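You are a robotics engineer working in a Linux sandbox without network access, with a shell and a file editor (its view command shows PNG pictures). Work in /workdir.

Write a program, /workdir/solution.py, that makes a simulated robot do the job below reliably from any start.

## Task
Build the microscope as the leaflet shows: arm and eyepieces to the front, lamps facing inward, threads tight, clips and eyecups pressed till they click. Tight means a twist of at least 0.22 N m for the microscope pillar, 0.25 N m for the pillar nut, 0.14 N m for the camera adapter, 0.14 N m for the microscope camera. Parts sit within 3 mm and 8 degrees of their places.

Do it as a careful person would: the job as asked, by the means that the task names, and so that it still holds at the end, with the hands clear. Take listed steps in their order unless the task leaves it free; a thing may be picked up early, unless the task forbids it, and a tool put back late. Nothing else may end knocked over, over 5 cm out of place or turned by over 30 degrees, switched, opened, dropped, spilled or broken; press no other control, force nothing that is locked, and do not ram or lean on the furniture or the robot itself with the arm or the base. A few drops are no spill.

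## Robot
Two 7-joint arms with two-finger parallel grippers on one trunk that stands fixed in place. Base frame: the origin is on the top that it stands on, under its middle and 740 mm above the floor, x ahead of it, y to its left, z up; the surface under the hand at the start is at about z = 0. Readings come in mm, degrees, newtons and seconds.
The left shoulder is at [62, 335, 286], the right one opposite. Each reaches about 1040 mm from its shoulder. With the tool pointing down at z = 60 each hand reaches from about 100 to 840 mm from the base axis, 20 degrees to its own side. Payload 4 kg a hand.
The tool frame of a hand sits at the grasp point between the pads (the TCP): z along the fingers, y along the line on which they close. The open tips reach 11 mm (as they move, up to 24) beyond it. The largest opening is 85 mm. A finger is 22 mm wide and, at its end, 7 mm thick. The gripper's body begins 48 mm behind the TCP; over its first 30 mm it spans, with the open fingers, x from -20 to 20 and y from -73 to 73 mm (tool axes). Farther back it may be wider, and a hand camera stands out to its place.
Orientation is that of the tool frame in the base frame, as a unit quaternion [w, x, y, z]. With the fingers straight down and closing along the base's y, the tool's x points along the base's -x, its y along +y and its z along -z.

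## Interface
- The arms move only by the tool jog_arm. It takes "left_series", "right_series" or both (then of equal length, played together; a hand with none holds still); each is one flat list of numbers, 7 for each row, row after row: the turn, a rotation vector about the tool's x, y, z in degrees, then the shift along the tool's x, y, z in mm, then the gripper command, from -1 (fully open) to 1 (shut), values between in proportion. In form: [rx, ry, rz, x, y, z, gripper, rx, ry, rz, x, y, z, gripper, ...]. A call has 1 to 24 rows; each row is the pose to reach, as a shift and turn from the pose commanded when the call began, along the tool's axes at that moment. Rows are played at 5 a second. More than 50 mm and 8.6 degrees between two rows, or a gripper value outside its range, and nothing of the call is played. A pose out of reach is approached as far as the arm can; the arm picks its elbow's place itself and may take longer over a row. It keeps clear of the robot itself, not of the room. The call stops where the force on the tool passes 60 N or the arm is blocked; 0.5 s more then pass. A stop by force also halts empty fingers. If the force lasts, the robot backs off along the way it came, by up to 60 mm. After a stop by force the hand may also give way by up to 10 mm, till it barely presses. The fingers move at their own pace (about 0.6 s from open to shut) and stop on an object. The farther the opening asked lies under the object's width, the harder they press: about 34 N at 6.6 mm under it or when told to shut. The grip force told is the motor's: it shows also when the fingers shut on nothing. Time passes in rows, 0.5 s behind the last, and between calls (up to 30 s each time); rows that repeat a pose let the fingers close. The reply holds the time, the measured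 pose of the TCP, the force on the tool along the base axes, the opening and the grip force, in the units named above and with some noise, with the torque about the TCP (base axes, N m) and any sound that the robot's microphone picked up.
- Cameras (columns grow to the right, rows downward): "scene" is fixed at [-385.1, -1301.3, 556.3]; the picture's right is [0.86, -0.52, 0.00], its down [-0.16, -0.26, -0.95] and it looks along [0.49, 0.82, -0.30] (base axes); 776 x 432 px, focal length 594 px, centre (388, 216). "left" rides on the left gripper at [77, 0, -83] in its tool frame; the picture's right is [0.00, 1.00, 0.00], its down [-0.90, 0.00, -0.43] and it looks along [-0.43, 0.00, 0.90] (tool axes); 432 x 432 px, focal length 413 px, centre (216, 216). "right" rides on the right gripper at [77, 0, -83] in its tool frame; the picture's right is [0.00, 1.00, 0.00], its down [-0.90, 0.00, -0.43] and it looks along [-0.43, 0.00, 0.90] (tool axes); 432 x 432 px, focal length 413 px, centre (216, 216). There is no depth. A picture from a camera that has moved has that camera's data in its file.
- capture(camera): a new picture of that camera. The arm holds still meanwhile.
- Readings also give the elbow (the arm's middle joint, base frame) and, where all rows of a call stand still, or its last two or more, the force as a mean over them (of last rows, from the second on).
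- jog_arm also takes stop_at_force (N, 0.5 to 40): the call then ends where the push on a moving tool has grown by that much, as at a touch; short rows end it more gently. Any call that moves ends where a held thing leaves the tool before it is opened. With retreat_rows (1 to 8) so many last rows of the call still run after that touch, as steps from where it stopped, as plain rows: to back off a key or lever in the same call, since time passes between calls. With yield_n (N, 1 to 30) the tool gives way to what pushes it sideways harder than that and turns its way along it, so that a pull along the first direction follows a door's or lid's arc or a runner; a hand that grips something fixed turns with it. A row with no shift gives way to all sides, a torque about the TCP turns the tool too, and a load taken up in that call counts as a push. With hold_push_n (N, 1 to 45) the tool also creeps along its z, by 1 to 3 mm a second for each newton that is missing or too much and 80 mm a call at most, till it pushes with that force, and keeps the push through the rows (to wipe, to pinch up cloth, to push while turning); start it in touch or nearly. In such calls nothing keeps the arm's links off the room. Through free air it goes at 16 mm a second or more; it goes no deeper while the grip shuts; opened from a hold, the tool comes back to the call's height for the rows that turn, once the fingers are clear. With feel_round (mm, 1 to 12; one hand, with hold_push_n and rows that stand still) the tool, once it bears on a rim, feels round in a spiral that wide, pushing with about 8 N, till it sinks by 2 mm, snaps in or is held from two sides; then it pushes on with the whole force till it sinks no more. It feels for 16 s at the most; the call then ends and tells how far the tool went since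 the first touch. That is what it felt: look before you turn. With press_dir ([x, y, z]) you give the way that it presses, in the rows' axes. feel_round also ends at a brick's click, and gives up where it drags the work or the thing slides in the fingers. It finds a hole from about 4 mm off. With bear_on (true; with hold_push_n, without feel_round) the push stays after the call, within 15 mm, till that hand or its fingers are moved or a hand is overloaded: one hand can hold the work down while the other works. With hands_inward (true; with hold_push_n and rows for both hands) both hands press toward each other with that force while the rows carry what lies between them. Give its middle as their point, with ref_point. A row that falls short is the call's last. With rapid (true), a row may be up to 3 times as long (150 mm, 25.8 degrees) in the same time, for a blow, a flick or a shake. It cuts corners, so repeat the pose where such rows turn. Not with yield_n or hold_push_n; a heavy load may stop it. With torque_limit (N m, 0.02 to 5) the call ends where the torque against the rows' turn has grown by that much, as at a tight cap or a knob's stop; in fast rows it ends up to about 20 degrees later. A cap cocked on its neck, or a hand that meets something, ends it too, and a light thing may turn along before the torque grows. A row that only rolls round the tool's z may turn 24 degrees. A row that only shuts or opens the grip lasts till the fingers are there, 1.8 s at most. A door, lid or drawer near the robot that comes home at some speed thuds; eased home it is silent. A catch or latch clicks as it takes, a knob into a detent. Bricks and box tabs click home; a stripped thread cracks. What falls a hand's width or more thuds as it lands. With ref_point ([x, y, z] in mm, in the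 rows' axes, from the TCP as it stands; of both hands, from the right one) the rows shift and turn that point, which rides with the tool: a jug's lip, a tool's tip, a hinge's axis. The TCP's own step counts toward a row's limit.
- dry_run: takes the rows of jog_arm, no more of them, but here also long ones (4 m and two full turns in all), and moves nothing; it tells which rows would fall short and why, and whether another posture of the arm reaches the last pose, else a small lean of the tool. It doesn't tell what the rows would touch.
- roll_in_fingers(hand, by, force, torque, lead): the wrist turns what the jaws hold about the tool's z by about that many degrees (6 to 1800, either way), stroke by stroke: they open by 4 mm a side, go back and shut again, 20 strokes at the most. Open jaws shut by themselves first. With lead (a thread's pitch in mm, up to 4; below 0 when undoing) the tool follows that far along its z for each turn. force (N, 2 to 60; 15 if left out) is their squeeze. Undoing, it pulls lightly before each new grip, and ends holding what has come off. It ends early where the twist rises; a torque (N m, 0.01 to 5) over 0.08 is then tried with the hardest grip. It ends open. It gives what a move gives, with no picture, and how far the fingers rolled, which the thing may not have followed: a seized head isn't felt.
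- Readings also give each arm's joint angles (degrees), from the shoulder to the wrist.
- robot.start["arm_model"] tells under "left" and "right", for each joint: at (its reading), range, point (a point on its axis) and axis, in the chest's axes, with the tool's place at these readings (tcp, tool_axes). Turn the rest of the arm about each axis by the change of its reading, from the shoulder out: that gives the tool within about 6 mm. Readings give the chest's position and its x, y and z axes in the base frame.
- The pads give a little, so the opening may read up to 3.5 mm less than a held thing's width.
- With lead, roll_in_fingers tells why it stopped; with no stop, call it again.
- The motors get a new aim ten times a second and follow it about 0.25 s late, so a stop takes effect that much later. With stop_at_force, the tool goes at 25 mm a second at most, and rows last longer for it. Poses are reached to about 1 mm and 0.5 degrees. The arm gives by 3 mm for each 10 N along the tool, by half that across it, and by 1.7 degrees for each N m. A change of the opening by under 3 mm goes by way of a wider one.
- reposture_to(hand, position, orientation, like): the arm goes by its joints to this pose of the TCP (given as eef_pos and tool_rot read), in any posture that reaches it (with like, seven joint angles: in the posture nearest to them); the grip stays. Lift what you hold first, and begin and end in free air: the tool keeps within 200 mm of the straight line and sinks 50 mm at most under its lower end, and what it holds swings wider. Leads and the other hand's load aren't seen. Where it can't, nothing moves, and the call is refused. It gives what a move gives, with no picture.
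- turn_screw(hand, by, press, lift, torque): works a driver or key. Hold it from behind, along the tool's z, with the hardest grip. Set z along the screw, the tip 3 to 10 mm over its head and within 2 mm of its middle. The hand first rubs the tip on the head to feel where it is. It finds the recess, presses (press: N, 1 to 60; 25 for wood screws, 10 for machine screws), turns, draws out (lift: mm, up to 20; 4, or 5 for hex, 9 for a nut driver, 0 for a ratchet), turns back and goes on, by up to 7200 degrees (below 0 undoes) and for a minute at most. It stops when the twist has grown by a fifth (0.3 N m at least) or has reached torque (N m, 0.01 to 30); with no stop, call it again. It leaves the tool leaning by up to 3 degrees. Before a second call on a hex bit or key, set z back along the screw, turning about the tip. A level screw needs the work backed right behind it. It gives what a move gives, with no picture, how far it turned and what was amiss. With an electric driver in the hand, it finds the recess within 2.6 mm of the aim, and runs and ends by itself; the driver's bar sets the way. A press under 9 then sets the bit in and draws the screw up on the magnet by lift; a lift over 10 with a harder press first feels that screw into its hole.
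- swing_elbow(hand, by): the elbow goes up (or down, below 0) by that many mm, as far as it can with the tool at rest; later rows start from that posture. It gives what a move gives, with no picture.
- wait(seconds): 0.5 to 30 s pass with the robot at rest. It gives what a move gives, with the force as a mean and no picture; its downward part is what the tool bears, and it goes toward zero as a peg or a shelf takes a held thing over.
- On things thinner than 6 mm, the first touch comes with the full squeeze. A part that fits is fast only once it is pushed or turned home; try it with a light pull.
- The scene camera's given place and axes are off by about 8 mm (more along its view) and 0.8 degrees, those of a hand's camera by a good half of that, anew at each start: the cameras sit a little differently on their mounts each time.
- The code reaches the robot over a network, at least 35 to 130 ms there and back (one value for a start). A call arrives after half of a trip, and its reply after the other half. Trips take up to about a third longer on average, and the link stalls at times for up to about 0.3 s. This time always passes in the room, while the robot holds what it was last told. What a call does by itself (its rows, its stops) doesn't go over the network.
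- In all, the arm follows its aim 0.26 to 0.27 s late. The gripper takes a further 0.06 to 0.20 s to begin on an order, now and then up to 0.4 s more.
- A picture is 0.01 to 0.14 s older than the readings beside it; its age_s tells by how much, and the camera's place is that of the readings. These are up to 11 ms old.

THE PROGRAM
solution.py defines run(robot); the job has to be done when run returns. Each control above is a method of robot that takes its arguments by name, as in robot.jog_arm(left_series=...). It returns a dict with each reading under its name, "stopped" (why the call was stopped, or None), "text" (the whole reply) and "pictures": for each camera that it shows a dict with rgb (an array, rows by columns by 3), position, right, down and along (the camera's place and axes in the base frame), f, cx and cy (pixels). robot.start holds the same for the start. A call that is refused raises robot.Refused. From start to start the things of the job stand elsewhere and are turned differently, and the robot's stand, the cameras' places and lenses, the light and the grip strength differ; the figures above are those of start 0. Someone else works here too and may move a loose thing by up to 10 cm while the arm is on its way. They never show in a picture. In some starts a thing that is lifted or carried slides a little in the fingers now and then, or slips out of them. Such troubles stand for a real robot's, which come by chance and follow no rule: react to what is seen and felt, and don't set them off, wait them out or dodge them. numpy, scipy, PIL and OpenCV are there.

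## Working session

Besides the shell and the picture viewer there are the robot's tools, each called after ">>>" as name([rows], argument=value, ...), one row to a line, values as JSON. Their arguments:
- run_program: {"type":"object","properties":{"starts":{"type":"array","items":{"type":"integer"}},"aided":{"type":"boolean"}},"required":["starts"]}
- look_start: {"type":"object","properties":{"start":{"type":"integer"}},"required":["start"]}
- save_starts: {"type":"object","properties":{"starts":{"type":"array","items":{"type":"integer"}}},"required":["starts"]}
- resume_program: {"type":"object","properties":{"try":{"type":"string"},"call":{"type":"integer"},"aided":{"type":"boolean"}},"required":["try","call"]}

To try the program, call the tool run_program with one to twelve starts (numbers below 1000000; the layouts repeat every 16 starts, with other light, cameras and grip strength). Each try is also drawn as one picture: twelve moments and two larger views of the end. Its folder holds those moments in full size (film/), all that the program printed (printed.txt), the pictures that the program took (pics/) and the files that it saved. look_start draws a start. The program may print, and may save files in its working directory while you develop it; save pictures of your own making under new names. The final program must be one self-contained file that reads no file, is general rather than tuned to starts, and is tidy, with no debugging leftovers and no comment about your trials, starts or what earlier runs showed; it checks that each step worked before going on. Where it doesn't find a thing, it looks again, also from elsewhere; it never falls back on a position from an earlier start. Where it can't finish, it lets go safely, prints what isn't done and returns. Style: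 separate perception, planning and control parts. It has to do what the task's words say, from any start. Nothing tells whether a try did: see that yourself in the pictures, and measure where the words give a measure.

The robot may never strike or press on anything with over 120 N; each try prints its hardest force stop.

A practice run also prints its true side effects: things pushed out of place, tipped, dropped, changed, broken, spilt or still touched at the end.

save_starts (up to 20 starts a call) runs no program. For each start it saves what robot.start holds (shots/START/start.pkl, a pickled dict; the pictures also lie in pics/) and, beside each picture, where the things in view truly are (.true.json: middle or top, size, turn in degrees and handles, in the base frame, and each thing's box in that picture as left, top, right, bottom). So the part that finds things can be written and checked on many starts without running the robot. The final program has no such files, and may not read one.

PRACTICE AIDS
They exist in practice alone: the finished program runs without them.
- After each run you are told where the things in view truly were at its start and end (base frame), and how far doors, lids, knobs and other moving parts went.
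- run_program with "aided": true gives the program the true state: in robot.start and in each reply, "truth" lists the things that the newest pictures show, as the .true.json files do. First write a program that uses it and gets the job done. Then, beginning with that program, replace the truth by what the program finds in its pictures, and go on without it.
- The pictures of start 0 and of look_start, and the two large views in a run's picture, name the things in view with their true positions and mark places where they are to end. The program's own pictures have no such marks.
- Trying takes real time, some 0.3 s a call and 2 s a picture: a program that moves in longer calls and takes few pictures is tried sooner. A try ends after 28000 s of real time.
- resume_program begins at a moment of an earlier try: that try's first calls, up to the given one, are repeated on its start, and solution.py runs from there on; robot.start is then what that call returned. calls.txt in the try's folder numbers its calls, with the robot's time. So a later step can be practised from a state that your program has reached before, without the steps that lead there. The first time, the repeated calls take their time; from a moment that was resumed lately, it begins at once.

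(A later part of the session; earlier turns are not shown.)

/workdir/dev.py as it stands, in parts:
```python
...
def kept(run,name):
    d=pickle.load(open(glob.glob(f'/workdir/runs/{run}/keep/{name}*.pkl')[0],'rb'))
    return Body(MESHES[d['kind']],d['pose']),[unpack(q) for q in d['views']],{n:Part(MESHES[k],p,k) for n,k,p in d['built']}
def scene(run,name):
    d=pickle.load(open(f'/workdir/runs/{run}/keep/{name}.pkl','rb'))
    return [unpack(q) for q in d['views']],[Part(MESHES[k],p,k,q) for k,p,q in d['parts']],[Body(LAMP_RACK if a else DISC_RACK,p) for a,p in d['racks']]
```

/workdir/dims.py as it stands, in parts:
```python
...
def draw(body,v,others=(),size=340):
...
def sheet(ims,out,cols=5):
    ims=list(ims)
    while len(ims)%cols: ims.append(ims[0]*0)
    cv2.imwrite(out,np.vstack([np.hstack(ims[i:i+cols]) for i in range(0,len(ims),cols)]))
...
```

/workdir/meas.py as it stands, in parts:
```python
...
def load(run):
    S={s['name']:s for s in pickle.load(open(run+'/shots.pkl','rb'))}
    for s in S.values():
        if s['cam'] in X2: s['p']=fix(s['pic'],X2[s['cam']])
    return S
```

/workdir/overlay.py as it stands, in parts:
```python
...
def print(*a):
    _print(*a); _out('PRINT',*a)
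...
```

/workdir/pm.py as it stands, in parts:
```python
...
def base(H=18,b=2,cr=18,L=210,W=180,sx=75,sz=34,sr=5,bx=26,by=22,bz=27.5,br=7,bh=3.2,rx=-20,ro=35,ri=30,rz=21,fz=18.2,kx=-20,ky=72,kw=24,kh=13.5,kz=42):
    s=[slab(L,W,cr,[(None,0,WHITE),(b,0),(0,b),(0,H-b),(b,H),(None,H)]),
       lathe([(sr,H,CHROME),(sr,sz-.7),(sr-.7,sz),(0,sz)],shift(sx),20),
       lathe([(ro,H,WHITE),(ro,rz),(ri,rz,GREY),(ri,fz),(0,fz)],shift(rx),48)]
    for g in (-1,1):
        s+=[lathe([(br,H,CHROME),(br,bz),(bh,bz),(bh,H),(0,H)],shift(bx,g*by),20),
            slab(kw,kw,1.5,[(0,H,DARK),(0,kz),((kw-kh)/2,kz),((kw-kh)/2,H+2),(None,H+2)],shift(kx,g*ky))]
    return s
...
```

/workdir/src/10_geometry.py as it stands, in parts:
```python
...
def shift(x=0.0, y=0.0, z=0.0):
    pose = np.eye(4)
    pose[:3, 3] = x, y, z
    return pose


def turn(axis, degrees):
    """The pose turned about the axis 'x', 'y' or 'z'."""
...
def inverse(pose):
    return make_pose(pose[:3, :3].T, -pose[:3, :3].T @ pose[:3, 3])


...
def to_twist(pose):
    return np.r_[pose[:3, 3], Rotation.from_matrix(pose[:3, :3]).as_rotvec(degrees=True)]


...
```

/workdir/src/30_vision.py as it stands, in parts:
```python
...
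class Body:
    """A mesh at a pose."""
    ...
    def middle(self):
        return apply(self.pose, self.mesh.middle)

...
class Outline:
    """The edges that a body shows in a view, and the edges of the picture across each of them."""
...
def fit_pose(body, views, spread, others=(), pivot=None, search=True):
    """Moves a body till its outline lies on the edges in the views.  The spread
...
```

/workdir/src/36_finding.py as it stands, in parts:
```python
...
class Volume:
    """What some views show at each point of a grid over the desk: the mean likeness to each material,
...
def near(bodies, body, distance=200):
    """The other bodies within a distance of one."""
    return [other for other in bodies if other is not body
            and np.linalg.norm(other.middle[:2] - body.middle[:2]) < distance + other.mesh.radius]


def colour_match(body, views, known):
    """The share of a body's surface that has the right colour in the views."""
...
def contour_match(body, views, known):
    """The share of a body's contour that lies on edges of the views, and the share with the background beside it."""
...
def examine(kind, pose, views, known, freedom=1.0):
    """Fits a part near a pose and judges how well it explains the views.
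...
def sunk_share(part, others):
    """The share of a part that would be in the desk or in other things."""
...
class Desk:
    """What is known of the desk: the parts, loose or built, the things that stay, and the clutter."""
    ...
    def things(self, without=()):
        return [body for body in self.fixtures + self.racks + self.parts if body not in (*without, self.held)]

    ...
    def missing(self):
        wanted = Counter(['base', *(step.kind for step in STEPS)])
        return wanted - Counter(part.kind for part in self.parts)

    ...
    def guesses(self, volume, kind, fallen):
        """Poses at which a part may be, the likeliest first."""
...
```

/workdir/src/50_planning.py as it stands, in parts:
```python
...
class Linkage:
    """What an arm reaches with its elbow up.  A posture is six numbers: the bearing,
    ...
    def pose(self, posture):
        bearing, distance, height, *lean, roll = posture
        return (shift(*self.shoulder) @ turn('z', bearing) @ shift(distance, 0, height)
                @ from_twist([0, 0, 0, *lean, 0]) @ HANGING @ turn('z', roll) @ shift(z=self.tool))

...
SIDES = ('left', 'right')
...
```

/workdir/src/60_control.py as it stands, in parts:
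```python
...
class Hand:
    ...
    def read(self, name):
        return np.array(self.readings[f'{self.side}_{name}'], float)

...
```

View /workdir/tmp/a.png

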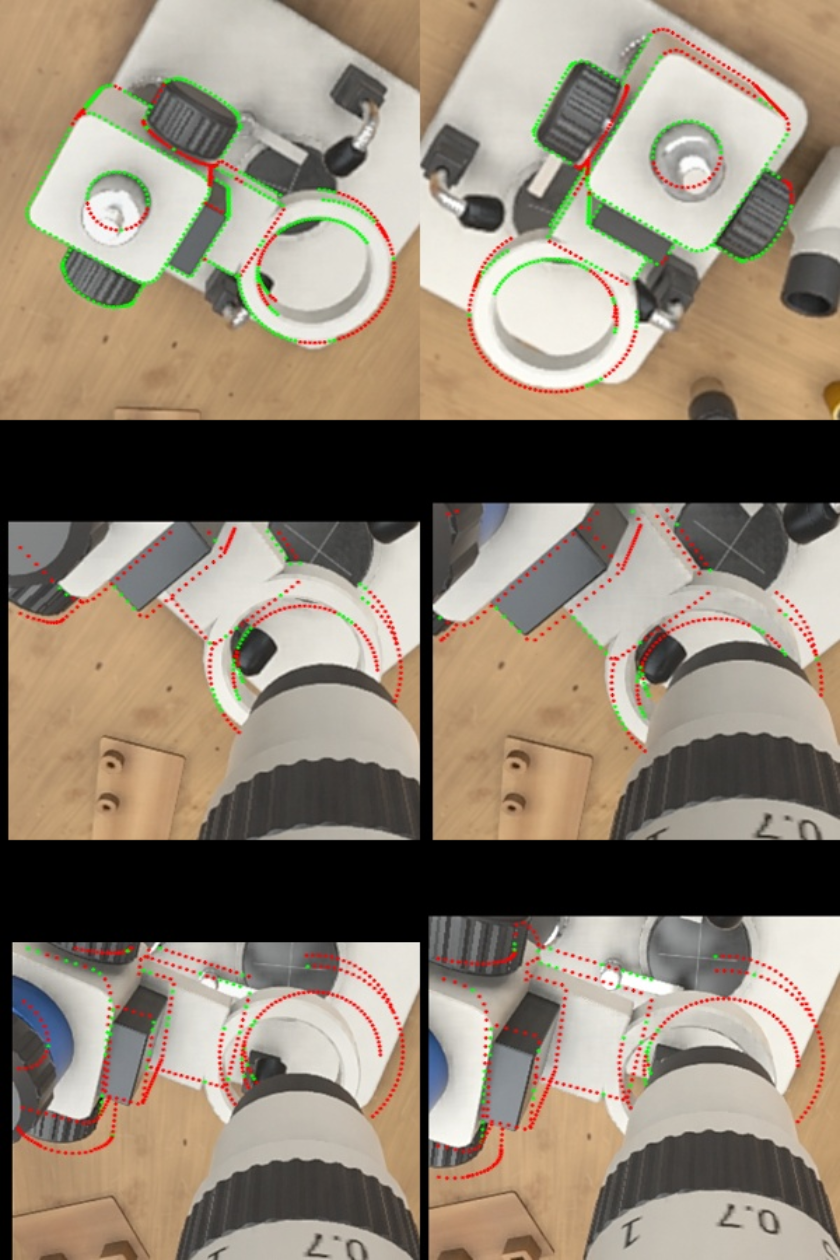

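```bash
cd /workdir; cat lib.py; cat > tmp/q1.py <<'E'
exec(open('/workdir/dev.py').read())
np.set_printoptions(precision=2,suppress=True,linewidth=200)
for name in ('k0922_60','k1402_77','k1511_94','k1624_111'):
    body,views,built=kept('032_start58',name)
    arm=built['focus arm']; base=built['base']
    print(name,'base',to_twist(base.pose),'arm',to_twist(arm.pose))
    others=[b for b in built.values() if b is not arm]
    best=None
    for yaw in range(-24,13,3):
        f=fit_pose(Body(arm.mesh,arm.pose@turn('z',yaw)),views,[3,3,2,1,1,2],others,arm.pose)
        if best is None or f.support>best.support: best=f
    print('  arm',to_twist(inverse(arm.pose)@best.pose),best.support)
    best=None
    for yaw in range(-12,13,2):
        f=fit_pose(Body(base.mesh,base.pose@turn('z',yaw)),views,[3,3,0,0,0,2],[b for b in built.values() if b is not base],base.pose)
        if best is None or f.support>best.support: best=f
    print('  base',to_twist(inverse(base.pose)@best.pose),best.support,best.length)
import json
for f in glob.glob('/workdir/shots/10/pics/*scene*.true.json'):
    T=json.load(open(f)); T=T['things'] if isinstance(T,dict) else T
    print([t for t in T if 'base' in t['name']])
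E
OMP_NUM_THREADS=1 python3 tmp/q1.py; sed -n 1225,1262p runs/032_start58/calls.txt | cut -c1-260
```

```text
import glob,pickle,time,sys
for _f in sorted(glob.glob('/workdir/src/*.py')): exec(compile(open(_f).read(),_f,'exec'))
np.set_printoptions(precision=2,suppress=True,linewidth=160)
def loadv(f,width=None):
    d=pickle.load(open(f,'rb')); T=d['told']
    v=View(dict(rgb=d['rgb'],position=T[:3,3],right=T[:3,0],down=T[:3,1],along=T[:3,2],f=d['f'],cx=d['rgb'].shape[1]/2,cy=d['rgb'].shape[0]/2),d.get('side')); v.pose=d['pose']; v.d=d
    if d.get('hand') is not None and d.get('width') is not None: v.own_parts=[Body(Mesh([block(*b,DARK) for b in finger_boxes(d['width'])]),d['hand'])]
    return v
def draw(body,v,others=(),size=340,pad=12):
    o=Outline(body,v,others)
    if not len(o.index): return np.zeros((size,size,3),np.uint8)
    c=(o.pixels.min(0)+o.pixels.max(0))/2; r=np.ptp(o.pixels,axis=0).max()/2+pad; k=size/2/r
    im=cv2.warpAffine(v.rgb[...,::-1].copy(),np.array([[k,0,size/2-k*c[0]],[0,k,size/2-k*c[1]]]),(size,size),flags=cv2.INTER_CUBIC)
    im=(255*(im/255)**.75).astype(np.uint8)
    pl,f=o.nearest(np.zeros(len(o.index)),1.0)
    for p,ff in zip((o.pixels-c)*k+size/2,f): cv2.circle(im,(int(p[0]*16),int(p[1]*16)),14,(0,255,0) if ff>.3 else (0,0,255),-1,cv2.LINE_AA,4)
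    return im
def sheet(ims,out='/workdir/tmp/a.png',cols=5):
    ims=list(ims)
    while len(ims)%cols: ims.append(ims[0]*0)
    cv2.imwrite(out,np.vstack([np.hstack(ims[i:i+cols]) for i in range(0,len(ims),cols)]))
k0922_60 base [ 310.88 -415.12   -0.      0.      0.     -3.35] arm [ 385.87 -419.5   140.      0.      0.     -2.91]
  arm [ 1.27 -0.21  0.45 -0.02 -1.38 -0.02] 0.6220658099990861
  base [-0.25  0.03 -0.    0.   -0.   -0.08] 0.6846092117796022 1271.335021813124
k1402_77 base [ 310.88 -415.12   -0.      0.      0.     -3.35] arm [ 386.06 -419.69  140.      0.     -0.     -2.84]
  arm [ 1.97 -2.42 -1.23 -0.73 -0.67 -9.67] 0.23235453292885644
  base [ 0.63  0.48 -0.    0.   -0.   -0.46] 0.545219038375748 561.1353719906726
k1511_94 base [ 311.65 -414.1     0.      0.      0.     -3.54] arm [ 387.92 -419.    140.      0.     -0.     -3.03]
  arm [-1.93 -4.27 -0.91 -0.65  0.57 -9.24] 0.18700315874336285
  base [ 4.2  -2.65 -0.    0.   -0.   -0.53] 0.3310023052467635 590.8755180998742
k1624_111 base [ 311.04 -414.79    0.      0.      0.     -3.47] arm [ 388.57 -419.67  140.      0.     -0.     -2.96]
  arm [-0.36 -2.36 -1.98  0.08 -0.06 -9.29] 0.12761440630757304
  base [ -1.83  -6.2   -0.     0.    -0.   -11.02] 0.1441300228125669 698.7455633852571
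[{'name': 'microscope base', 'centre': [310.0, -415.0, 21.0], 'size': [180.0, 210.0, 42.0], 'yaw': -93.0, 'tilt': 0, 'foot_top_z': [0.0, 42.0], 'box': [263, 218, 412, 291]}]
1225 1683.4 s wait
1226 1688.6 s jog_arm
1227 1690.7 s jog_arm
1228 1691.8 s wait
1229 1692.9 s wait
1230 1694.1 s jog_arm
1231 1695.2 s wait
1232 1696.3 s wait
1233 1697.1 s jog_arm
1234 1697.9 s jog_arm
1235 1698.7 s jog_arm
1236 1699.5 s jog_arm
1237 1700.5 s wait
1238 1702.0 s jog_arm
1239 1703.0 s wait
1240 1704.1 s wait
1241 1705.2 s wait
1242 1706.6 s jog_arm
1243 1707.7 s wait
1244 1708.8 s wait
1245 1709.8 s wait
1246 1710.9 s wait
1247 1712.3 s jog_arm
1248 1713.4 s wait
1249 1714.5 s wait
1250 1715.6 s wait
1251 1716.7 s wait
1252 1718.9 s jog_arm
1253 1719.9 s wait
1254 1721.0 s wait
1255 1722.1 s wait
1256 1723.2 s wait
1257 1724.6 s jog_arm
1258 1725.7 s wait
1259 1726.8 s wait
1260 1727.9 s wait
1261 1729.0 s wait
1262 1730.2 s jog_arm
```

```bash
cd /workdir; cat > tmp/q1.py <<'E'
exec(open('/workdir/dev.py').read())
ims=[]
for name in ('k1402_77','k1511_94'):
    body,views,built=kept('032_start58',name)
    for v in views:
        im=cv2.resize(v.rgb[...,::-1].copy(),None,fx=1.5,fy=1.5)
        for b in built.values():
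            o=Outline(b,v,[q for q in built.values() if q is not b])
            for p in o.pixels: cv2.circle(im,(int(p[0]*1.5+.25),int(p[1]*1.5+.25)),1,(0,0,255),-1)
        ims.append(im)
sheet(ims,cols=2)
E
OMP_NUM_THREADS=1 python3 tmp/q1.py; ls runs/032_start58/film
```

```text
00_0s.png
01_53s.png
02_134s.png
03_264s.png
04_406s.png
05_641s.png
06_977s.png
07_1201s.png
08_1478s.png
09_1818s.png
10_2482s.png
11_2884s.png
```

View /workdir/tmp/a.png

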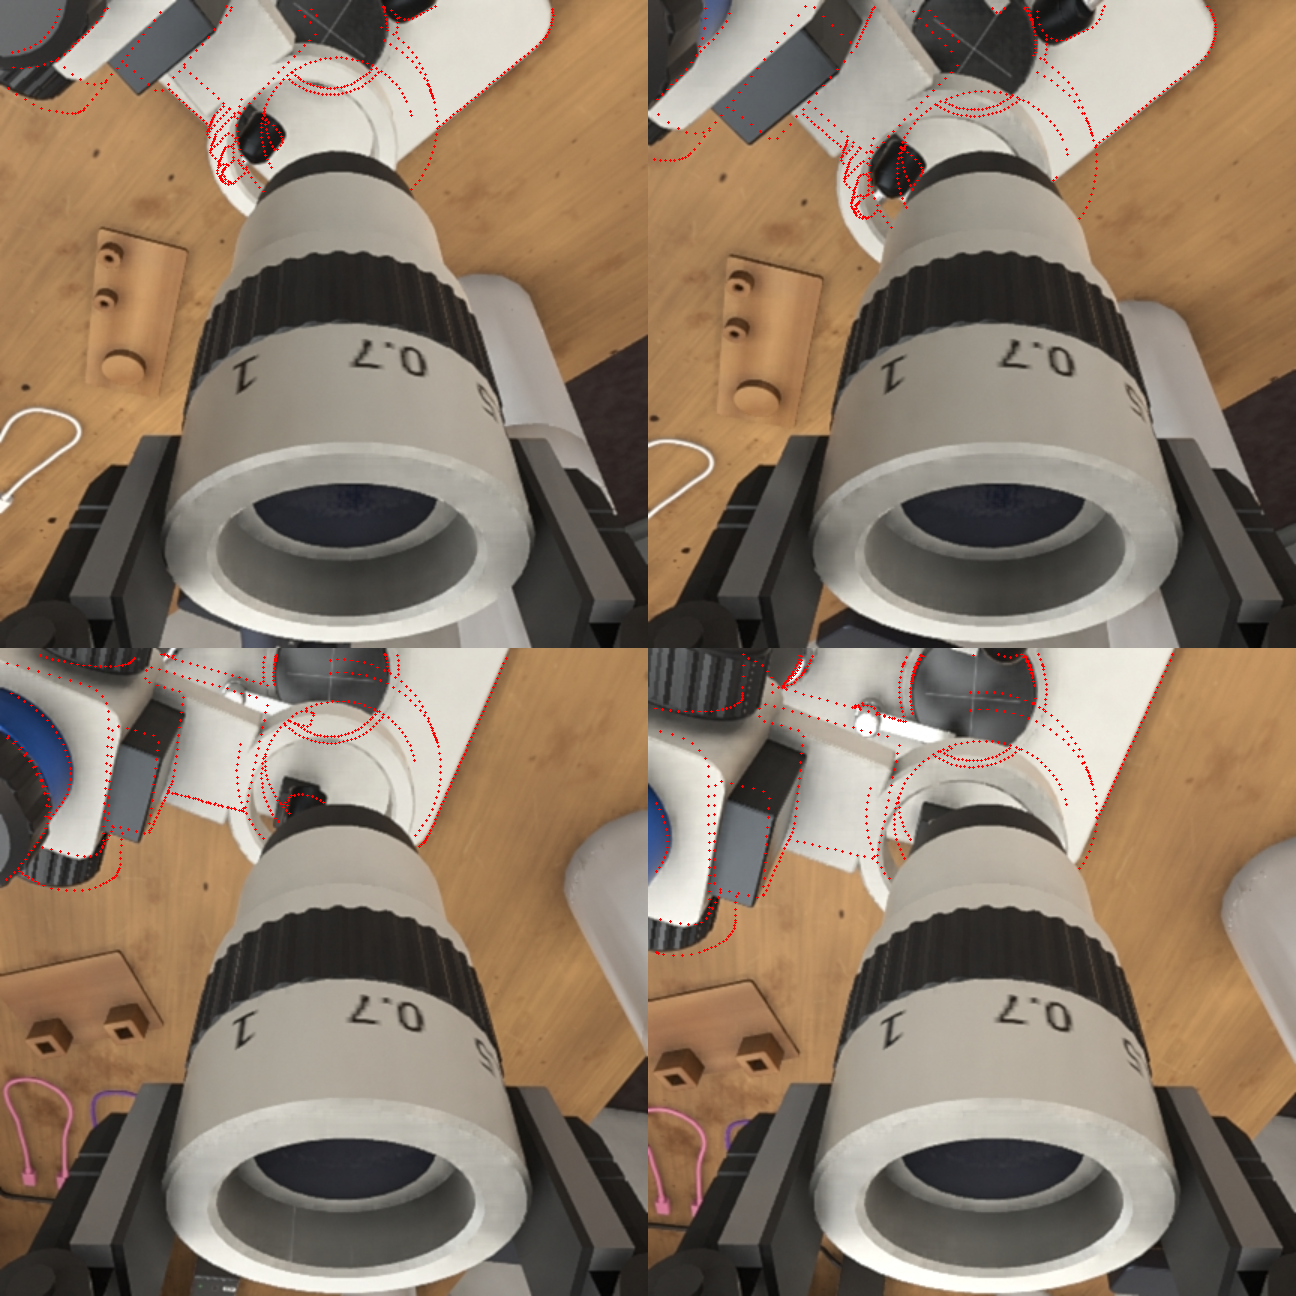

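```bash
cd /workdir; cat > tmp/q1.py <<'E'
exec(open('/workdir/dev.py').read())
ims=[]
for name in ('k1402_77','k1511_94'):
    body,views,built=kept('032_start58',name)
    _,_,b0=kept('032_start58','k1402_77')
    arm=b0['focus arm']; others=[b for n,b in b0.items() if n!='focus arm']
    res=[]
    for yaw in range(-16,1,2):
      for dz in (-15,-10,-5,0,5):
        f=fit_pose(Body(arm.mesh,arm.pose@turn('z',yaw)@shift(z=dz)),views,[2,2,2,1,1,1.5],others,arm.pose)
        res.append((f.support,yaw,dz,to_twist(inverse(arm.pose)@f.pose),f.pose))
    res.sort(key=lambda r:-r[0])
    for r in res[:4]: print(r[:4])
    for v in views:
        im=cv2.resize(v.rgb[:220,:320,::-1].copy(),None,fx=2.2,fy=2.2)
        o=Outline(Body(arm.mesh,arm.pose@turn('z',-8.5)),v,others)
        for p in o.pixels: cv2.circle(im,(int(p[0]*2.2+.6),int(p[1]*2.2+.6)),1,(0,0,255),-1)
        ims.append(im)
sheet(ims,cols=2)
E
OMP_NUM_THREADS=1 python3 tmp/q1.py
```

```text
(np.float64(0.39755767766396255), -10, -15, array([  1.12,   3.57, -12.24,  -0.49,   0.87,  -8.49]))
(np.float64(0.39206365257968123), -14, -10, array([  1.42,   2.3 , -10.  ,  -1.01,   0.6 ,  -8.91]))
(np.float64(0.3833509485135575), -12, -15, array([  0.77,   3.45, -12.25,  -0.52,   1.19,  -8.51]))
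(np.float64(0.365834200883915), -14, -15, array([  0.45,   3.33, -12.24,  -0.47,   1.44,  -8.53]))
(np.float64(0.42156302678933516), -10, -5, array([ 3.66, -0.41, -2.85, -0.38, -0.25, -8.87]))
(np.float64(0.4112376245037698), -10, -10, array([ 4.27,  2.24, -6.96, -1.59,  0.19, -8.73]))
(np.float64(0.4090014744533694), -12, -10, array([ 4.18,  1.81, -6.52, -1.68,  0.18, -8.8 ]))
(np.float64(0.397089581072932), -8, -10, array([ 4.26,  2.88, -7.39, -1.33,  0.3 , -8.6 ]))
```

View /workdir/tmp/a.png

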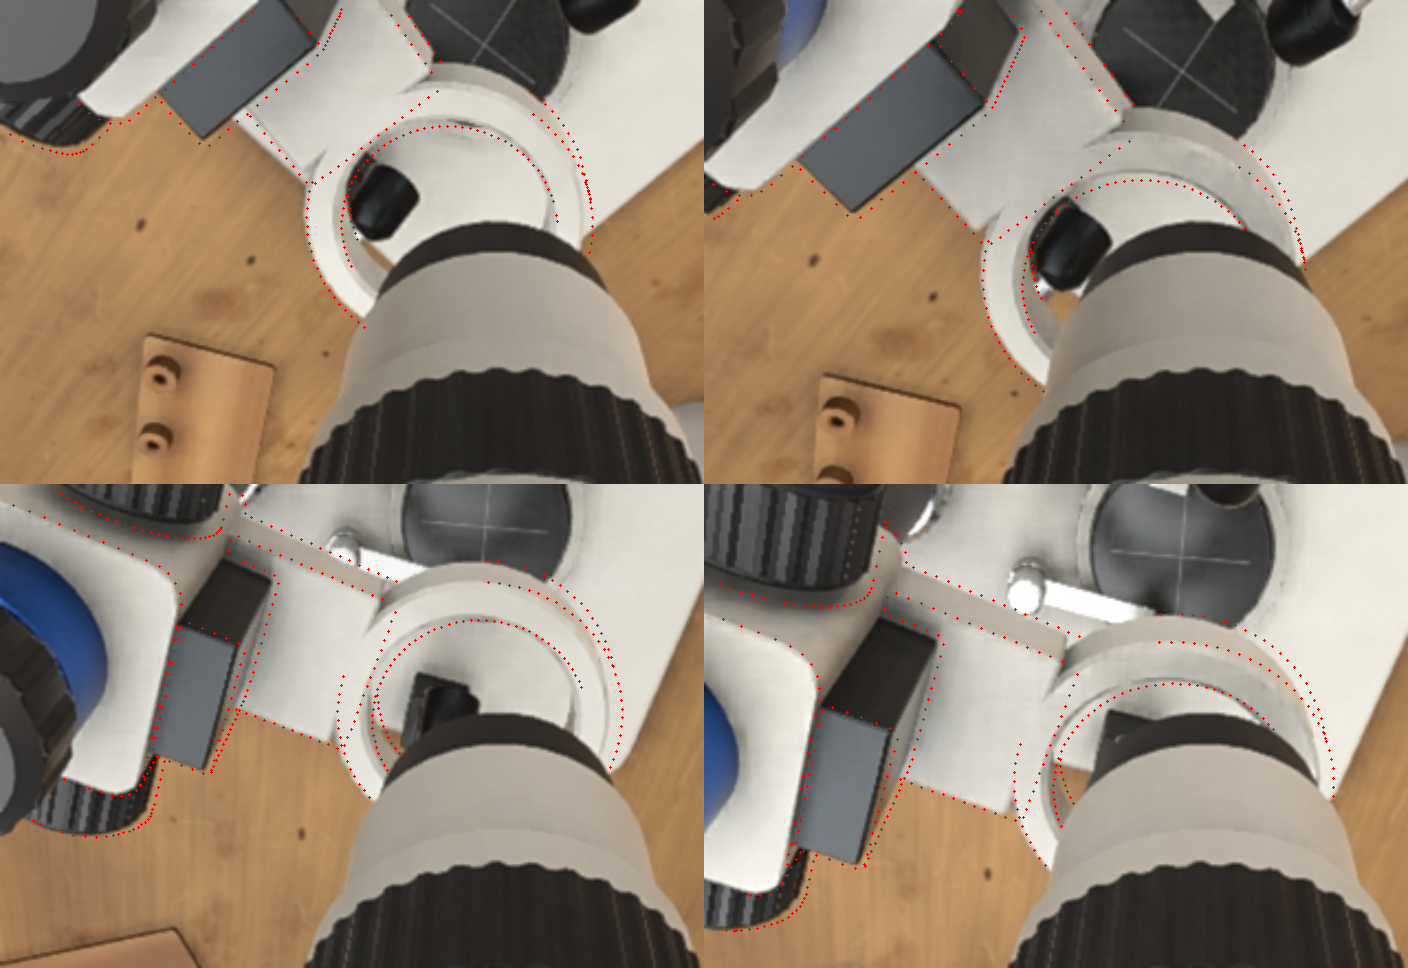

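```bash
cd /workdir; grep -v '^ *[0-9]* *[0-9]*   \(lower\|force\)' runs/032_start55/log.txt | cut -c1-200 | head -90
```

```text
   8     22 strength [19.5, 20.6]
  91    133 mount left [ 0.95 -0.48  7.51 -0.22 -0.16 -0.17]
  91    133 mount right [-1.18  3.71  6.24 -0.65  0.16 -0.  ]
  91    133 parts; missing [] racks 2 cpu 122 clip 138,-157,6 L0 q0.83 | head 316,-572,0 L0 q0.71 | nut 523,-167,0 L0 q0.78 | eyepiece 188,-650,0 L0 q0.72 | sleeve 432,-471,0 L0 q0.67 | disc 90,-105,1
 115    206 mount left [ 1.14 -0.65  7.52 -0.22 -0.16 -0.15]
 115    206 mount right [-0.91  3.69  6.2  -0.66  0.15  0.01]
 115    206 locate base [-0.04 -0.07  0.   -0.    0.    0.03] 0.78 1339 k0115_0
 115    206 ===== fit the stage disc real 337 cpu 130
 119    220 plan disc right grip 0 tilt 45 az 15 len 4.60 cost 2.90
 124    230 seen disc [-1.06 -0.1  -0.    0.   -0.   -0.  ] 0.52 k0124_1
 137    245 grip 56.70 25.4 [ 0.   -0.2   0.25] [ 0.23  0.17 -0.54  0.09 -0.05 -0.09]
 139    246 in hand [-0.35  0.42  0.28  0.51 -0.2   0.  ] 0.33 k0139_2
 143    253 hold 0.86 56.70 k0143_3
 146    255 hold 0.79 56.70 k0146_4
 146    255 locate base [-0.94 -0.62 -0.    0.   -0.   -0.14] 0.83 529 k0146_5
 172    283 after [ 0.27 -0.47 -0.97  0.12  0.02 -0.  ] 0.90 233 k0172_6
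 172    283 ===== fit the first clip real 398 cpu 135
 176    296 plan clip left grip 0 tilt -15 az 270 len 6.57 cost 2.06
 179    304 seen clip [-0.47 -0.11 -0.    0.   -0.    0.12] 0.83 k0179_7
 191    318 grip 11.90 26.2 [0.28 0.04 0.7 ] [ 0.32 -0.31 -0.51 -0.01 -0.04  0.04]
 193    319 in hand [ 0.02  0.13  0.02  0.28  0.18 -0.37] 0.63 k0193_8
 198    328 hold 0.77 11.90 k0198_9
 202    331 hold 0.77 11.90 k0202_10
 202    331 locate base [1.45 0.02 0.   0.   0.   0.07] 0.70 591 k0202_11
 215    346   SOUND snap
 228    359 hold 0.63 11.90 k0228_12
 241    374 after [-0.43 -0.23 -0.91  0.04 -0.09 -0.39] 0.82 179 k0241_13
 241    374 ===== straighten the first clip real 484 cpu 144
 249    393 locate first clip [-0.52  0.5  -0.   -0.   -0.    0.24] 0.87 363 k0249_14
 249    393 skew first clip 0.24
 249    393 ===== fit the second clip real 499 cpu 146
 260    412 parts; missing [] racks 2 cpu 179 clip 173,-211,8 L95 q0.54
 260    412 plan NONE
 260    412 plan NONE
 260    412 plan NONE
 260    412 plan NONE
 260    412 PRINT Trying to fit the second clip: no hand can bring the clip to its place.
 272    459 parts; missing [] racks 2 cpu 212 clip 173,-212,6 L90 q0.58
 274    459 plan clip left grip 0 tilt -90 az 270 len 7.70 cost 12.25 via [291. -32.] up 0.00
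 278    493 seen clip [ 2.11 -0.1  -0.05 -0.09  0.   -0.03] 0.63 k0278_15
 289    506 grip 12.20 25.7 [-0.11 -0.13 -0.31] [-0.89 -0.57  1.   -0.03  0.07 -0.02]
 291    507 in hand [ 0.26 -0.14  0.15 -0.09 -0.02  0.01] 0.47 k0291_16
 296    514 hold 0.79 12.20 k0296_17
 322    548 parts; missing [] racks 2 cpu 225 clip 291,-32,6 L90 q0.52
 324    548 plan clip left grip 0 tilt -45 az 270 len 3.50 cost 6.54
 327    566 seen clip [ 0.97 -0.02 -0.6   0.22  3.72 -0.05] 0.58 k0327_18
 339    578 grip 12.20 26.0 [-0.06  0.    0.01] [-0.44 -0.09  0.05  0.08  0.23 -0.22]
 341    579 in hand [ 0.33  0.01 -0.05 -0.    0.02  0.33] 0.57 k0341_19
 346    591 hold 0.51 12.20 k0346_20
 350    594 hold 0.46 12.20 k0350_21
 350    594 locate base [-0.15 -0.55 -0.    0.    0.   -0.05] 0.72 664 k0350_22
 364    610   SOUND snap
 379    628 after [-0.5   0.23 -0.15 -0.05  0.02  0.55] 0.80 201 k0379_23
 379    628 ===== straighten the second clip real 736 cpu 231
 388    647 locate second clip [-0.44  1.06  0.   -0.    0.    0.27] 0.88 358 k0388_24
 388    647 skew second clip 0.27
 388    647 ===== fit the first lamp real 748 cpu 233
 391    654 plan lamp left grip 0 tilt -15 az 0 len 18.16 cost 1.85
 394    663 seen lamp [ 0.26  0.52 -0.16  0.53  0.2   0.38] 0.70 k0394_25
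 405    677 grip 15.90 26.3 [ 0.09  0.12 -0.16] [-0.    0.21  0.24  0.21 -0.03  0.05]
 407    678 in hand [ 0.36  0.26 -0.25 -0.21 -0.31  0.  ] 0.46 k0407_26
 412    685 hold 0.92 15.90 k0412_27
 416    688 hold 0.88 15.90 k0416_28
 416    688 locate base [-0.23  0.64  0.   -0.   -0.    0.01] 0.87 79 k0416_29
 446    722 after [ 0.48  0.17 -0.77 -0.07  0.71  0.24] 0.60 402 k0446_30
 446    722 ===== fit the second lamp real 810 cpu 239
 450    731 plan lamp right grip 0 tilt 15 az 180 len 18.16 cost 1.85
 454    740 seen lamp [ 0.26 -0.26 -0.19  0.56  0.26  0.3 ] 0.54 k0454_31
 467    756 grip 15.90 26.2 [0.03 0.03 0.29] [ 1.03  0.26 -0.89  0.29  0.16 -0.03]
 469    757 in hand [-0.34 -0.51 -0.25  0.06  0.4   0.06] 0.43 k0469_32
 474    770 hold 0.15 15.90 k0474_33
 474    770 slid [-10.78   0.45  -9.26   0.27  15.96  -0.19] 0.43 0.46 k0474_34
 474    770 PRINT The lamp has slid in the fingers by 11 mm and 16 degrees.
 474    770 PRINT Trying to fit the second lamp: the lamp sits badly in the fingers.
 476    774 PRINT Trying to fit the second lamp: there is no free place for the lamp.
 478    778 PRINT Trying to fit the second lamp: there is no free place for the lamp.
 480    782 PRINT Trying to fit the second lamp: there is no free place for the lamp.
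 482    786 PRINT Trying to fit the second lamp: there is no free place for the lamp.
 484    790 PRINT Trying to fit the second lamp: there is no free place for the lamp.
 486    793 PRINT Trying to fit the second lamp: there is no free place for the lamp.
 488    797 PRINT Trying to fit the second lamp: there is no free place for the lamp.
 490    801 PRINT Trying to fit the second lamp: there is no free place for the lamp.
 492    805 PRINT Trying to fit the second lamp: there is no free place for the lamp.
 492    805 PRINT Giving up: could not fit the second lamp.
 494    808 PRINT Clearing away: there is no free place for the lamp.
 495    811 twists {}
 495    811 PRINT Not done: fit the second lamp, fit the pillar, tighten the pillar, fit the riser sleeve, fit the focus arm, straighten the focus arm, fit the collar, fit the pillar nut, fit the zoom
```

```bash
cd /workdir; grep -v '^ *[0-9]* *[0-9]*   \(lower\|force\)' runs/032_start60/log.txt | cut -c1-260 | head -84
```

```text
   8     24 strength [20.9, 21.6]
  94    141 mount left [-1.96  3.09 -5.84  0.15 -0.09 -0.36]
  94    141 mount right [-2.13  1.62 -4.26 -0.76  0.07  0.11]
  94    141 parts; missing [] racks 2 cpu 170 clip 237,167,6 L0 q0.88 | head 397,-174,0 L0 q0.74 | sleeve 467,-115,0 L0 q0.75 | nut 618,271,0 L0 q0.75 | disc 204,230,12 L0 q0.72 | arm 437,136,0 L0 q0.64 | zoom 98,-161,0 L0 q0.66 | eyepiece 204,-205,0 L0 q0.67 
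 120    225 mount left [-1.93  3.03 -5.87  0.14 -0.09 -0.36]
 120    225 mount right [-2.08  1.55 -4.28 -0.76  0.07  0.11]
 120    225 locate base [ 0.1  -0.06  0.    0.    0.   -0.01] 0.78 1058 k0120_0
 120    225 ===== fit the stage disc real 402 cpu 180
 123    235 plan disc right grip 0 tilt 0 az 45 len 4.60 cost 1.40
 127    249 seen disc [-0.42 -0.2  -0.    0.   -0.    0.  ] 0.77 k0127_1
 139    263 grip 56.50 26.8 [-0.25 -0.09  0.04] [ 0.31  0.44  0.64  0.11  0.04 -0.28]
 141    264 in hand [-0.5  -0.15 -0.68  0.42 -0.33 -0.  ] 0.60 k0141_2
 142    267 PRINT Trying to fit the stage disc: the disc has slipped out of the fingers.
 164    302 parts; missing [] racks 2 cpu 192 clip 237,167,6 L0 q0.88 | head 397,-174,0 L0 q0.74 | sleeve 467,-115,0 L0 q0.75 | nut 618,271,0 L0 q0.75 | arm 437,136,0 L0 q0.64 | zoom 98,-161,0 L0 q0.66 | eyepiece 204,-205,0 L0 q0.67 | adapter 470,-223,0 L0 q0.
 167    310 plan disc right grip 0 tilt 0 az 45 len 4.60 cost 1.40
 171    325 seen disc [-0.43  0.11 -0.    0.   -0.   -0.  ] 0.77 k0171_3
 183    340 grip 57.00 26.5 [ 0.    0.15 -0.11] [-0.42 -0.8  -0.66  0.24 -0.27  0.08]
 185    341 in hand [-0.28 -0.02 -0.61  0.55 -0.31 -0.01] 0.59 k0185_4
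 189    347 hold 0.98 57.00 k0189_5
 192    349 hold 0.83 57.00 k0192_6
 192    349 locate base [ 0.03 -0.11 -0.    0.   -0.    0.  ] 0.74 1144 k0192_7
 215    376 after [ 0.33 -0.16 -0.75  0.04 -0.1  -0.  ] 0.71 286 k0215_8
 215    376 ===== fit the first clip real 532 cpu 199
 217    376 plan clip right grip 0 tilt 0 az 15 len 7.70 cost 1.40
 221    386 seen clip [-0.21  0.32  0.   -0.   -0.    0.47] 0.85 k0221_9
 236    402 grip 11.90 26.9 [0.45 0.26 0.14] [ 0.29 -0.36 -0.28  0.33 -0.39  0.05]
 238    403 in hand [-0.09 -0.08 -0.05 -0.    0.04 -0.02] 0.72 k0238_10
 243    410 hold 0.88 11.90 k0243_11
 247    413 hold 0.98 11.90 k0247_12
 247    413 locate base [-0.11 -0.08 -0.   -0.   -0.   -0.03] 0.79 910 k0247_13
 262    430   SOUND snap
 273    442 after [-0.12  0.27 -0.22 -0.05 -0.03  0.01] 0.87 164 k0273_14
 273    442 ===== straighten the first clip real 590 cpu 207
 285    475 locate first clip [ 0.24  0.38 -0.   -0.   -0.    0.67] 0.85 357 k0285_15
 285    475 skew first clip 0.67
 285    475 ===== fit the second clip real 613 cpu 210
 298    501 parts; missing ['clip'] racks 2 cpu 244 
 298    501 PRINT Trying to fit the second clip: the clip is not where it seemed to be.
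 307    545 parts; missing ['clip'] racks 2 cpu 283 head 397,-174,0 L0 q0.74 | sleeve 467,-115,0 L0 q0.75 | nut 618,271,0 L0 q0.75 | arm 437,136,0 L0 q0.64 | zoom 98,-161,0 L0 q0.66 | eyepiece 204,-205,0 L0 q0.67 | adapter 470,-223,0 L0 q0.67 | lamp 400,278,3 
 390    701 parts; missing [] racks 1 cpu 400 head 397,-174,0 L0 q0.74 | sleeve 467,-115,0 L0 q0.75 | nut 618,271,0 L0 q0.75 | arm 437,136,0 L0 q0.64 | zoom 98,-161,0 L0 q0.66 | eyepiece 204,-205,0 L0 q0.67 | adapter 470,-223,0 L0 q0.67 | lamp 400,278,3 L3 q0.
 404    754 parts; missing [] racks 1 cpu 417 clip 347,4,21 L13 q0.51
 404    754 plan NONE
 404    754 plan NONE
 406    754 plan clip left grip 0 tilt 0 az 315 len 7.70 cost 1.73
 409    788 seen clip [-0.2  -0.7   0.03 -1.63  0.07 -6.72] 0.56 k0409_16
 420    800   SOUND pop
 421    801 grip 12.20 27.3 [-0.31 -2.34  0.46] [ 0.03  1.6  -0.82 -0.3  -0.1   0.08]
 423    802 in hand [-0.28  0.22  0.29  0.    0.    0.  ] 0.43 k0423_17
 427    809 hold 0.76 12.20 k0427_18
 430    811 hold 0.87 12.20 k0430_19
 430    811 locate base [-0.04  0.31 -0.    0.   -0.    0.06] 0.77 587 k0430_20
 465    852   SOUND snap
 476    864 after [-0.17 -0.32 -0.23 -0.01 -0.06  6.33] 0.31 181 k0476_21
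 487    880 in guide [  0.07  -0.22   0.     0.    -0.   -35.86] 0.79 k0487_22
 487    880 ===== straighten the second clip real 1127 cpu 464
 494    903 locate second clip [ 0.13  0.19  0.    0.    0.   -0.04] 0.86 338 k0494_23
 494    903 skew second clip -35.89
 495    903 plan clip left grip 0 tilt 0 az 0 len 7.70 cost 0.70
 498    906 locate second clip [ 0.06  0.15  0.   -0.    0.    0.28] 0.80 177 k0498_24
 512    921 grip 12.20 26.5 [-0.17 -0.66  0.29] [-0.59  0.74 -0.48 -0.03 -0.11  0.2 ]
 514    927   SOUND pop
 531    951 locate second clip [-0.03  0.01  0.   -0.    0.   -1.44] 0.85 343 k0531_25
 531    951 skew second clip -1.19
 531    951 ===== fit the first lamp real 1178 cpu 466
 534    959 plan lamp right grip 1 tilt 0 az 180 len 11.50 cost 2.21
 539    974 seen lamp [ 0.24  0.36 -0.07  0.06 -0.23 -0.62] 0.71 k0539_26
 554    992 grip 16.20 27.0 [1.52 0.2  2.66] [-0.16  0.15  0.02  0.09  0.16 -0.07]
 556    993 in hand [-0.06  0.2  -0.38  0.08  0.22 -0.02] 0.46 k0556_27
 561   1000 hold 0.56 16.20 k0561_28
 564   1002 hold 0.60 16.20 k0564_29
 564   1002 locate base [ 0.14 -0.29 -0.   -0.   -0.    0.01] 0.82 582 k0564_30
 592   1035 after [ 0.88  0.47 -0.46 -0.04  0.4  -0.01] 0.54 338 k0592_31
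 592   1035 ===== fit the second lamp real 1261 cpu 472
 607   1062 parts; missing ['lamp'] racks 1 cpu 482 
 607   1062 PRINT Trying to fit the second lamp: the lamp is not where it seemed to be.
 616   1084 parts; missing ['lamp'] racks 1 cpu 494 head 397,-174,0 L0 q0.74 | sleeve 467,-115,0 L0 q0.75 | nut 618,271,0 L0 q0.75 | arm 437,136,0 L0 q0.64 | zoom 98,-161,0 L0 q0.66 | eyepiece 204,-205,0 L0 q0.67 | adapter 470,-223,0 L0 q0.67 | camera 370,-351
 699   1221 parts; missing ['lamp'] racks 1 cpu 552 head 397,-174,0 L0 q0.74 | sleeve 467,-115,0 L0 q0.75 | nut 618,271,0 L0 q0.75 | arm 437,136,0 L0 q0.64 | zoom 98,-161,0 L0 q0.66 | eyepiece 204,-205,0 L0 q0.67 | adapter 470,-223,0 L0 q0.67 | camera 370,-351
 699   1221 PRINT Trying to fit the second lamp: the lamp is not to be seen.
 787   1380 parts; missing ['lamp'] racks 1 cpu 625 head 397,-174,0 L0 q0.74 | sleeve 467,-115,0 L0 q0.75 | nut 618,271,0 L0 q0.75 | arm 437,136,0 L0 q0.64 | zoom 98,-161,0 L0 q0.66 | eyepiece 204,-205,0 L0 q0.67 | adapter 470,-223,0 L0 q0.67 | camera 370,-351
 787   1380 PRINT Trying to fit the second lamp: the lamp is not to be seen.
 874   1543 parts; missing ['lamp'] racks 1 cpu 727 head 397,-174,0 L0 q0.74 | sleeve 467,-115,0 L0 q0.75 | nut 618,271,0 L0 q0.75 | arm 437,136,0 L0 q0.64 | zoom 98,-161,0 L0 q0.66 | eyepiece 204,-205,0 L0 q0.67 | adapter 470,-223,0 L0 q0.67 | camera 370,-351
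 874   1543 PRINT Trying to fit the second lamp: the lamp is not to be seen.
 963   1707 parts; missing ['lamp'] racks 1 cpu 819 head 397,-174,0 L0 q0.74 | sleeve 467,-115,0 L0 q0.75 | nut 618,271,0 L0 q0.75 | arm 437,136,0 L0 q0.64 | zoom 98,-161,0 L0 q0.66 | eyepiece 204,-205,0 L0 q0.67 | adapter 470,-223,0 L0 q0.67 | camera 370,-351
 963   1707 PRINT Trying to fit the second lamp: the lamp is not to be seen.
```

```bash
cd /workdir; cat > tmp/q2.py <<'E'
exec(open('/workdir/dev.py').read())
ims=[]
V0,P0,R0=scene('032_start60','s0094')
for p in P0:
    if p.kind in('clip','lamp'): print(p.kind,to_twist(p.pose),p.lean,p.quality)
for name,kind in (('s0298','clip'),('s0607','lamp')):
    views,parts,racks=scene('032_start60',name)
    p=[p for p in P0 if p.kind==kind and p.lean>20][0]
    for v in views: ims.append(draw(p,v,size=420,pad=40))
sheet(ims,cols=3)
E
OMP_NUM_THREADS=1 python3 tmp/q2.py
```

```text
clip [237.36 167.67   6.3    0.     0.    10.83] 0.0 0.880334227729502
lamp [400.07 278.09   3.49   2.63   2.93 -87.23] 3.5628692953940355 0.6324671774271096
clip [ 226.67   85.65    6.24  -26.89  115.49 -114.27] 91.06377916509724 0.5628245284023179
lamp [455.4  284.17   9.24  44.71 -97.66 -96.27] 90.25218930980607 0.48825347486377274
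```

View /workdir/tmp/a.png

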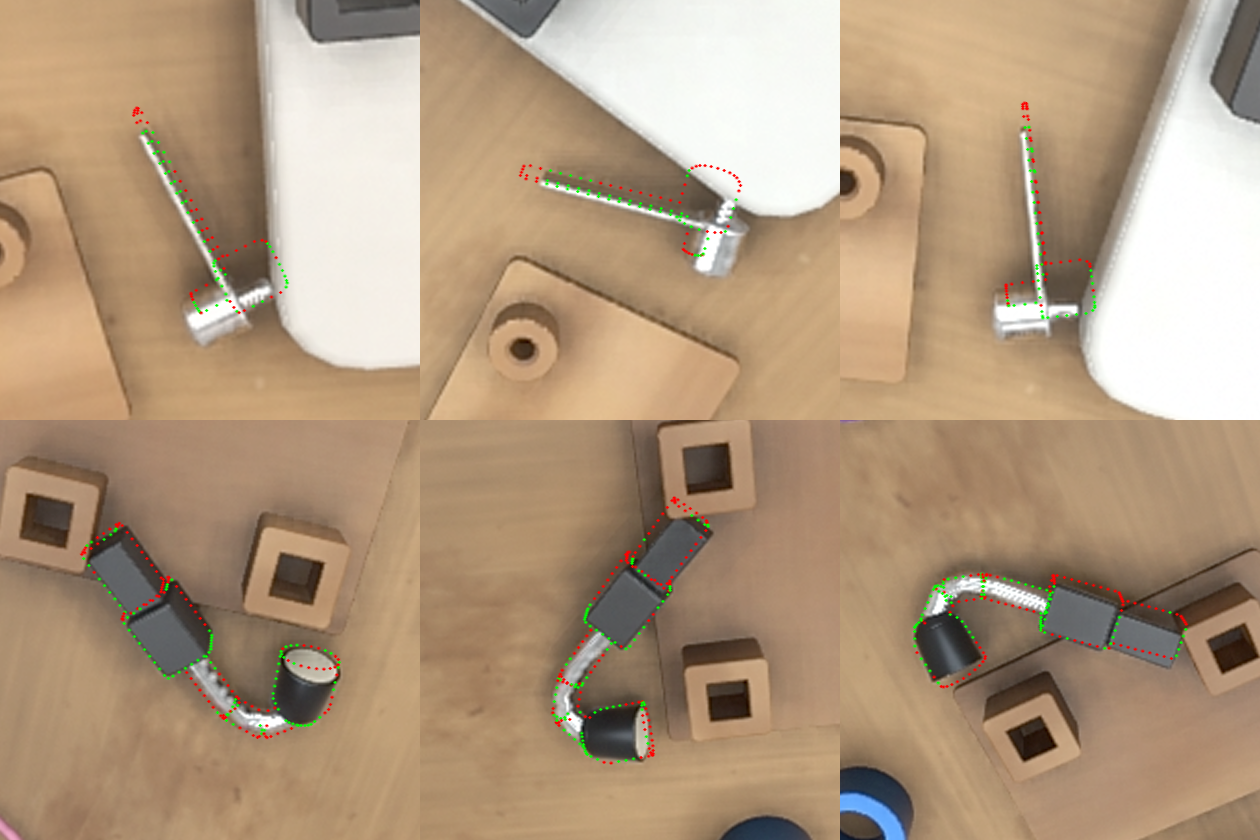

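```bash
cd /workdir; cat > tmp/q2.py <<'E'
exec(open('/workdir/dev.py').read())
V0,P0,R0=scene('032_start60','s0094')
s=pickle.load(open('/workdir/shots/12/start.pkl','rb'))
ims=[]
for name,kind in (('s0298','clip'),('s0607','lamp')):
    views,parts,racks=scene('032_start60',name)
    p=[p for p in P0 if p.kind==kind and p.lean>20][0]
    d=Desk([Linkage(s,k).shoulder for k in SIDES]); d.parts=parts; d.racks=racks; d.built={'base':[q for q in parts if q.kind=='base'][0]}
    print(kind,d.missing(),len(racks))
    reach=40+p.mesh.radius
    known=d.things(); vol=Volume(views,p.middle[:2]-reach,p.middle[:2]+reach,known)
    t=time.time(); G=d.guesses(vol,kind,True)
    res=[]
    for i,g in enumerate(G[:30]):
        e=examine(kind,g,views,known); res.append(e)
        if e.quality>.2 or i<6: print(i,to_twist(g),'->',to_twist(e.pose),'%.2f'%e.quality)
    print(time.time()-t)
    e=examine(kind,p.pose,views,known); print('old',to_twist(e.pose),e.quality); res.append(e)
    e=max(res,key=lambda e:e.quality)
    f=fit_pose(e,views,[.1]*6,near(known,e),search=False); print(f.support,contour_match(e,views,known),colour_match(e,views,known),sunk_share(e,near(known,e)))
    for v in views: ims.append(draw(e,v,size=420,pad=40))
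sheet(ims,cols=3)
E
OMP_NUM_THREADS=1 python3 tmp/q2.py
```

```text
clip Counter({'clip': 1}) 2
0 [232.5   78.87   5.99  57.7  -82.76 -79.61] -> [232.98  77.04   6.34  59.13 -80.78 -77.22] 0.17
1 [226.5   72.87   5.99 -88.2  -19.53  14.87] -> [228.91  69.64   6.02 -88.93 -17.45  15.38] 0.26
2 [226.5   72.87   5.93 -10.53  90.31  24.53] -> [225.94  73.29   6.39  -3.73  88.14  17.6 ] 0.30
3 [256.5   84.87   0.5    1.09 -12.08  10.25] -> [258.8   85.27   0.81   2.58 -12.07  17.38] 0.22
4 [226.5   84.87   0.5   10.87  -8.67 102.43] -> [229.63  86.72   0.41  11.25  -7.74 101.43] 0.22
5 [ 223.5    90.87    5.99  -16.55  121.63 -122.34] -> [ 226.36   87.22    6.16  -26.75  115.77 -115.36] 0.44
7 [ 256.5    87.87   19.65 -176.26  -17.36  -22.72] -> [ 256.09   84.92   19.64 -174.44  -31.76  -20.7 ] 0.23
9 [ 229.5    81.87   19.65   16.21 -164.57    2.09] -> [ 227.93   81.97   20.15   33.01 -162.58    4.66] 0.25
16 [256.5   57.87  20.5   -4.35 -11.59 -40.99] -> [262.58  61.86  19.27  -4.55 -12.54 -31.24] 0.21
18 [238.5   84.87   5.93  14.08  88.89   0.  ] -> [238.76  84.6    5.98  12.47  88.37   3.4 ] 0.20
23 [283.5   51.87  25.93 -35.58  86.75  48.72] -> [284.33  50.48  25.41 -35.24  88.13  42.16] 0.27
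10.803805589675903
old [ 226.45   87.23    6.37  -26.49  116.49 -114.39] 0.4375786944558016
0.5986128094431558 [0.65 0.72] 0.6827304015716412 0.0
lamp Counter({'lamp': 1}) 1
0 [452.79 284.91   7.82  44.71 -96.69 -97.27] -> [ 453.17  282.51    8.87   40.77  -99.16 -100.29] 0.31
1 [404.79 323.91   8.52  23.01  64.06 -34.86] -> [406.5  320.44   8.37  23.25  66.38 -32.14] 0.14
2 [452.79 284.91   5.52 -77.25  31.13 117.03] -> [452.03 283.15   9.31 -78.45  35.82 113.43] 0.16
3 [449.79 284.91   7.82 -83.82 -36.    35.33] -> [453.68 282.59  13.7  -88.3  -35.83  37.72] 0.22
4 [356.79 311.91   7.82 -71.67  64.55 -66.26] -> [356.69 310.49   7.41 -73.05  59.82 -64.5 ] 0.10
5 [359.79 317.91   5.52   5.12  66.72  -7.76] -> [361.74 319.73   7.6    6.12  68.54  -9.54] 0.09
25 [ 449.79  269.91    7.82   34.5  -105.26 -106.08] -> [ 453.02  281.38   10.87   41.25 -102.2   -95.47] 0.32
10.558005332946777
old [ 453.54  282.69   10.45   40.75 -100.91  -97.1 ] 0.33677953953258416
0.38124415047736543 [0.42 0.83] 0.8575569935884075 0.0
```

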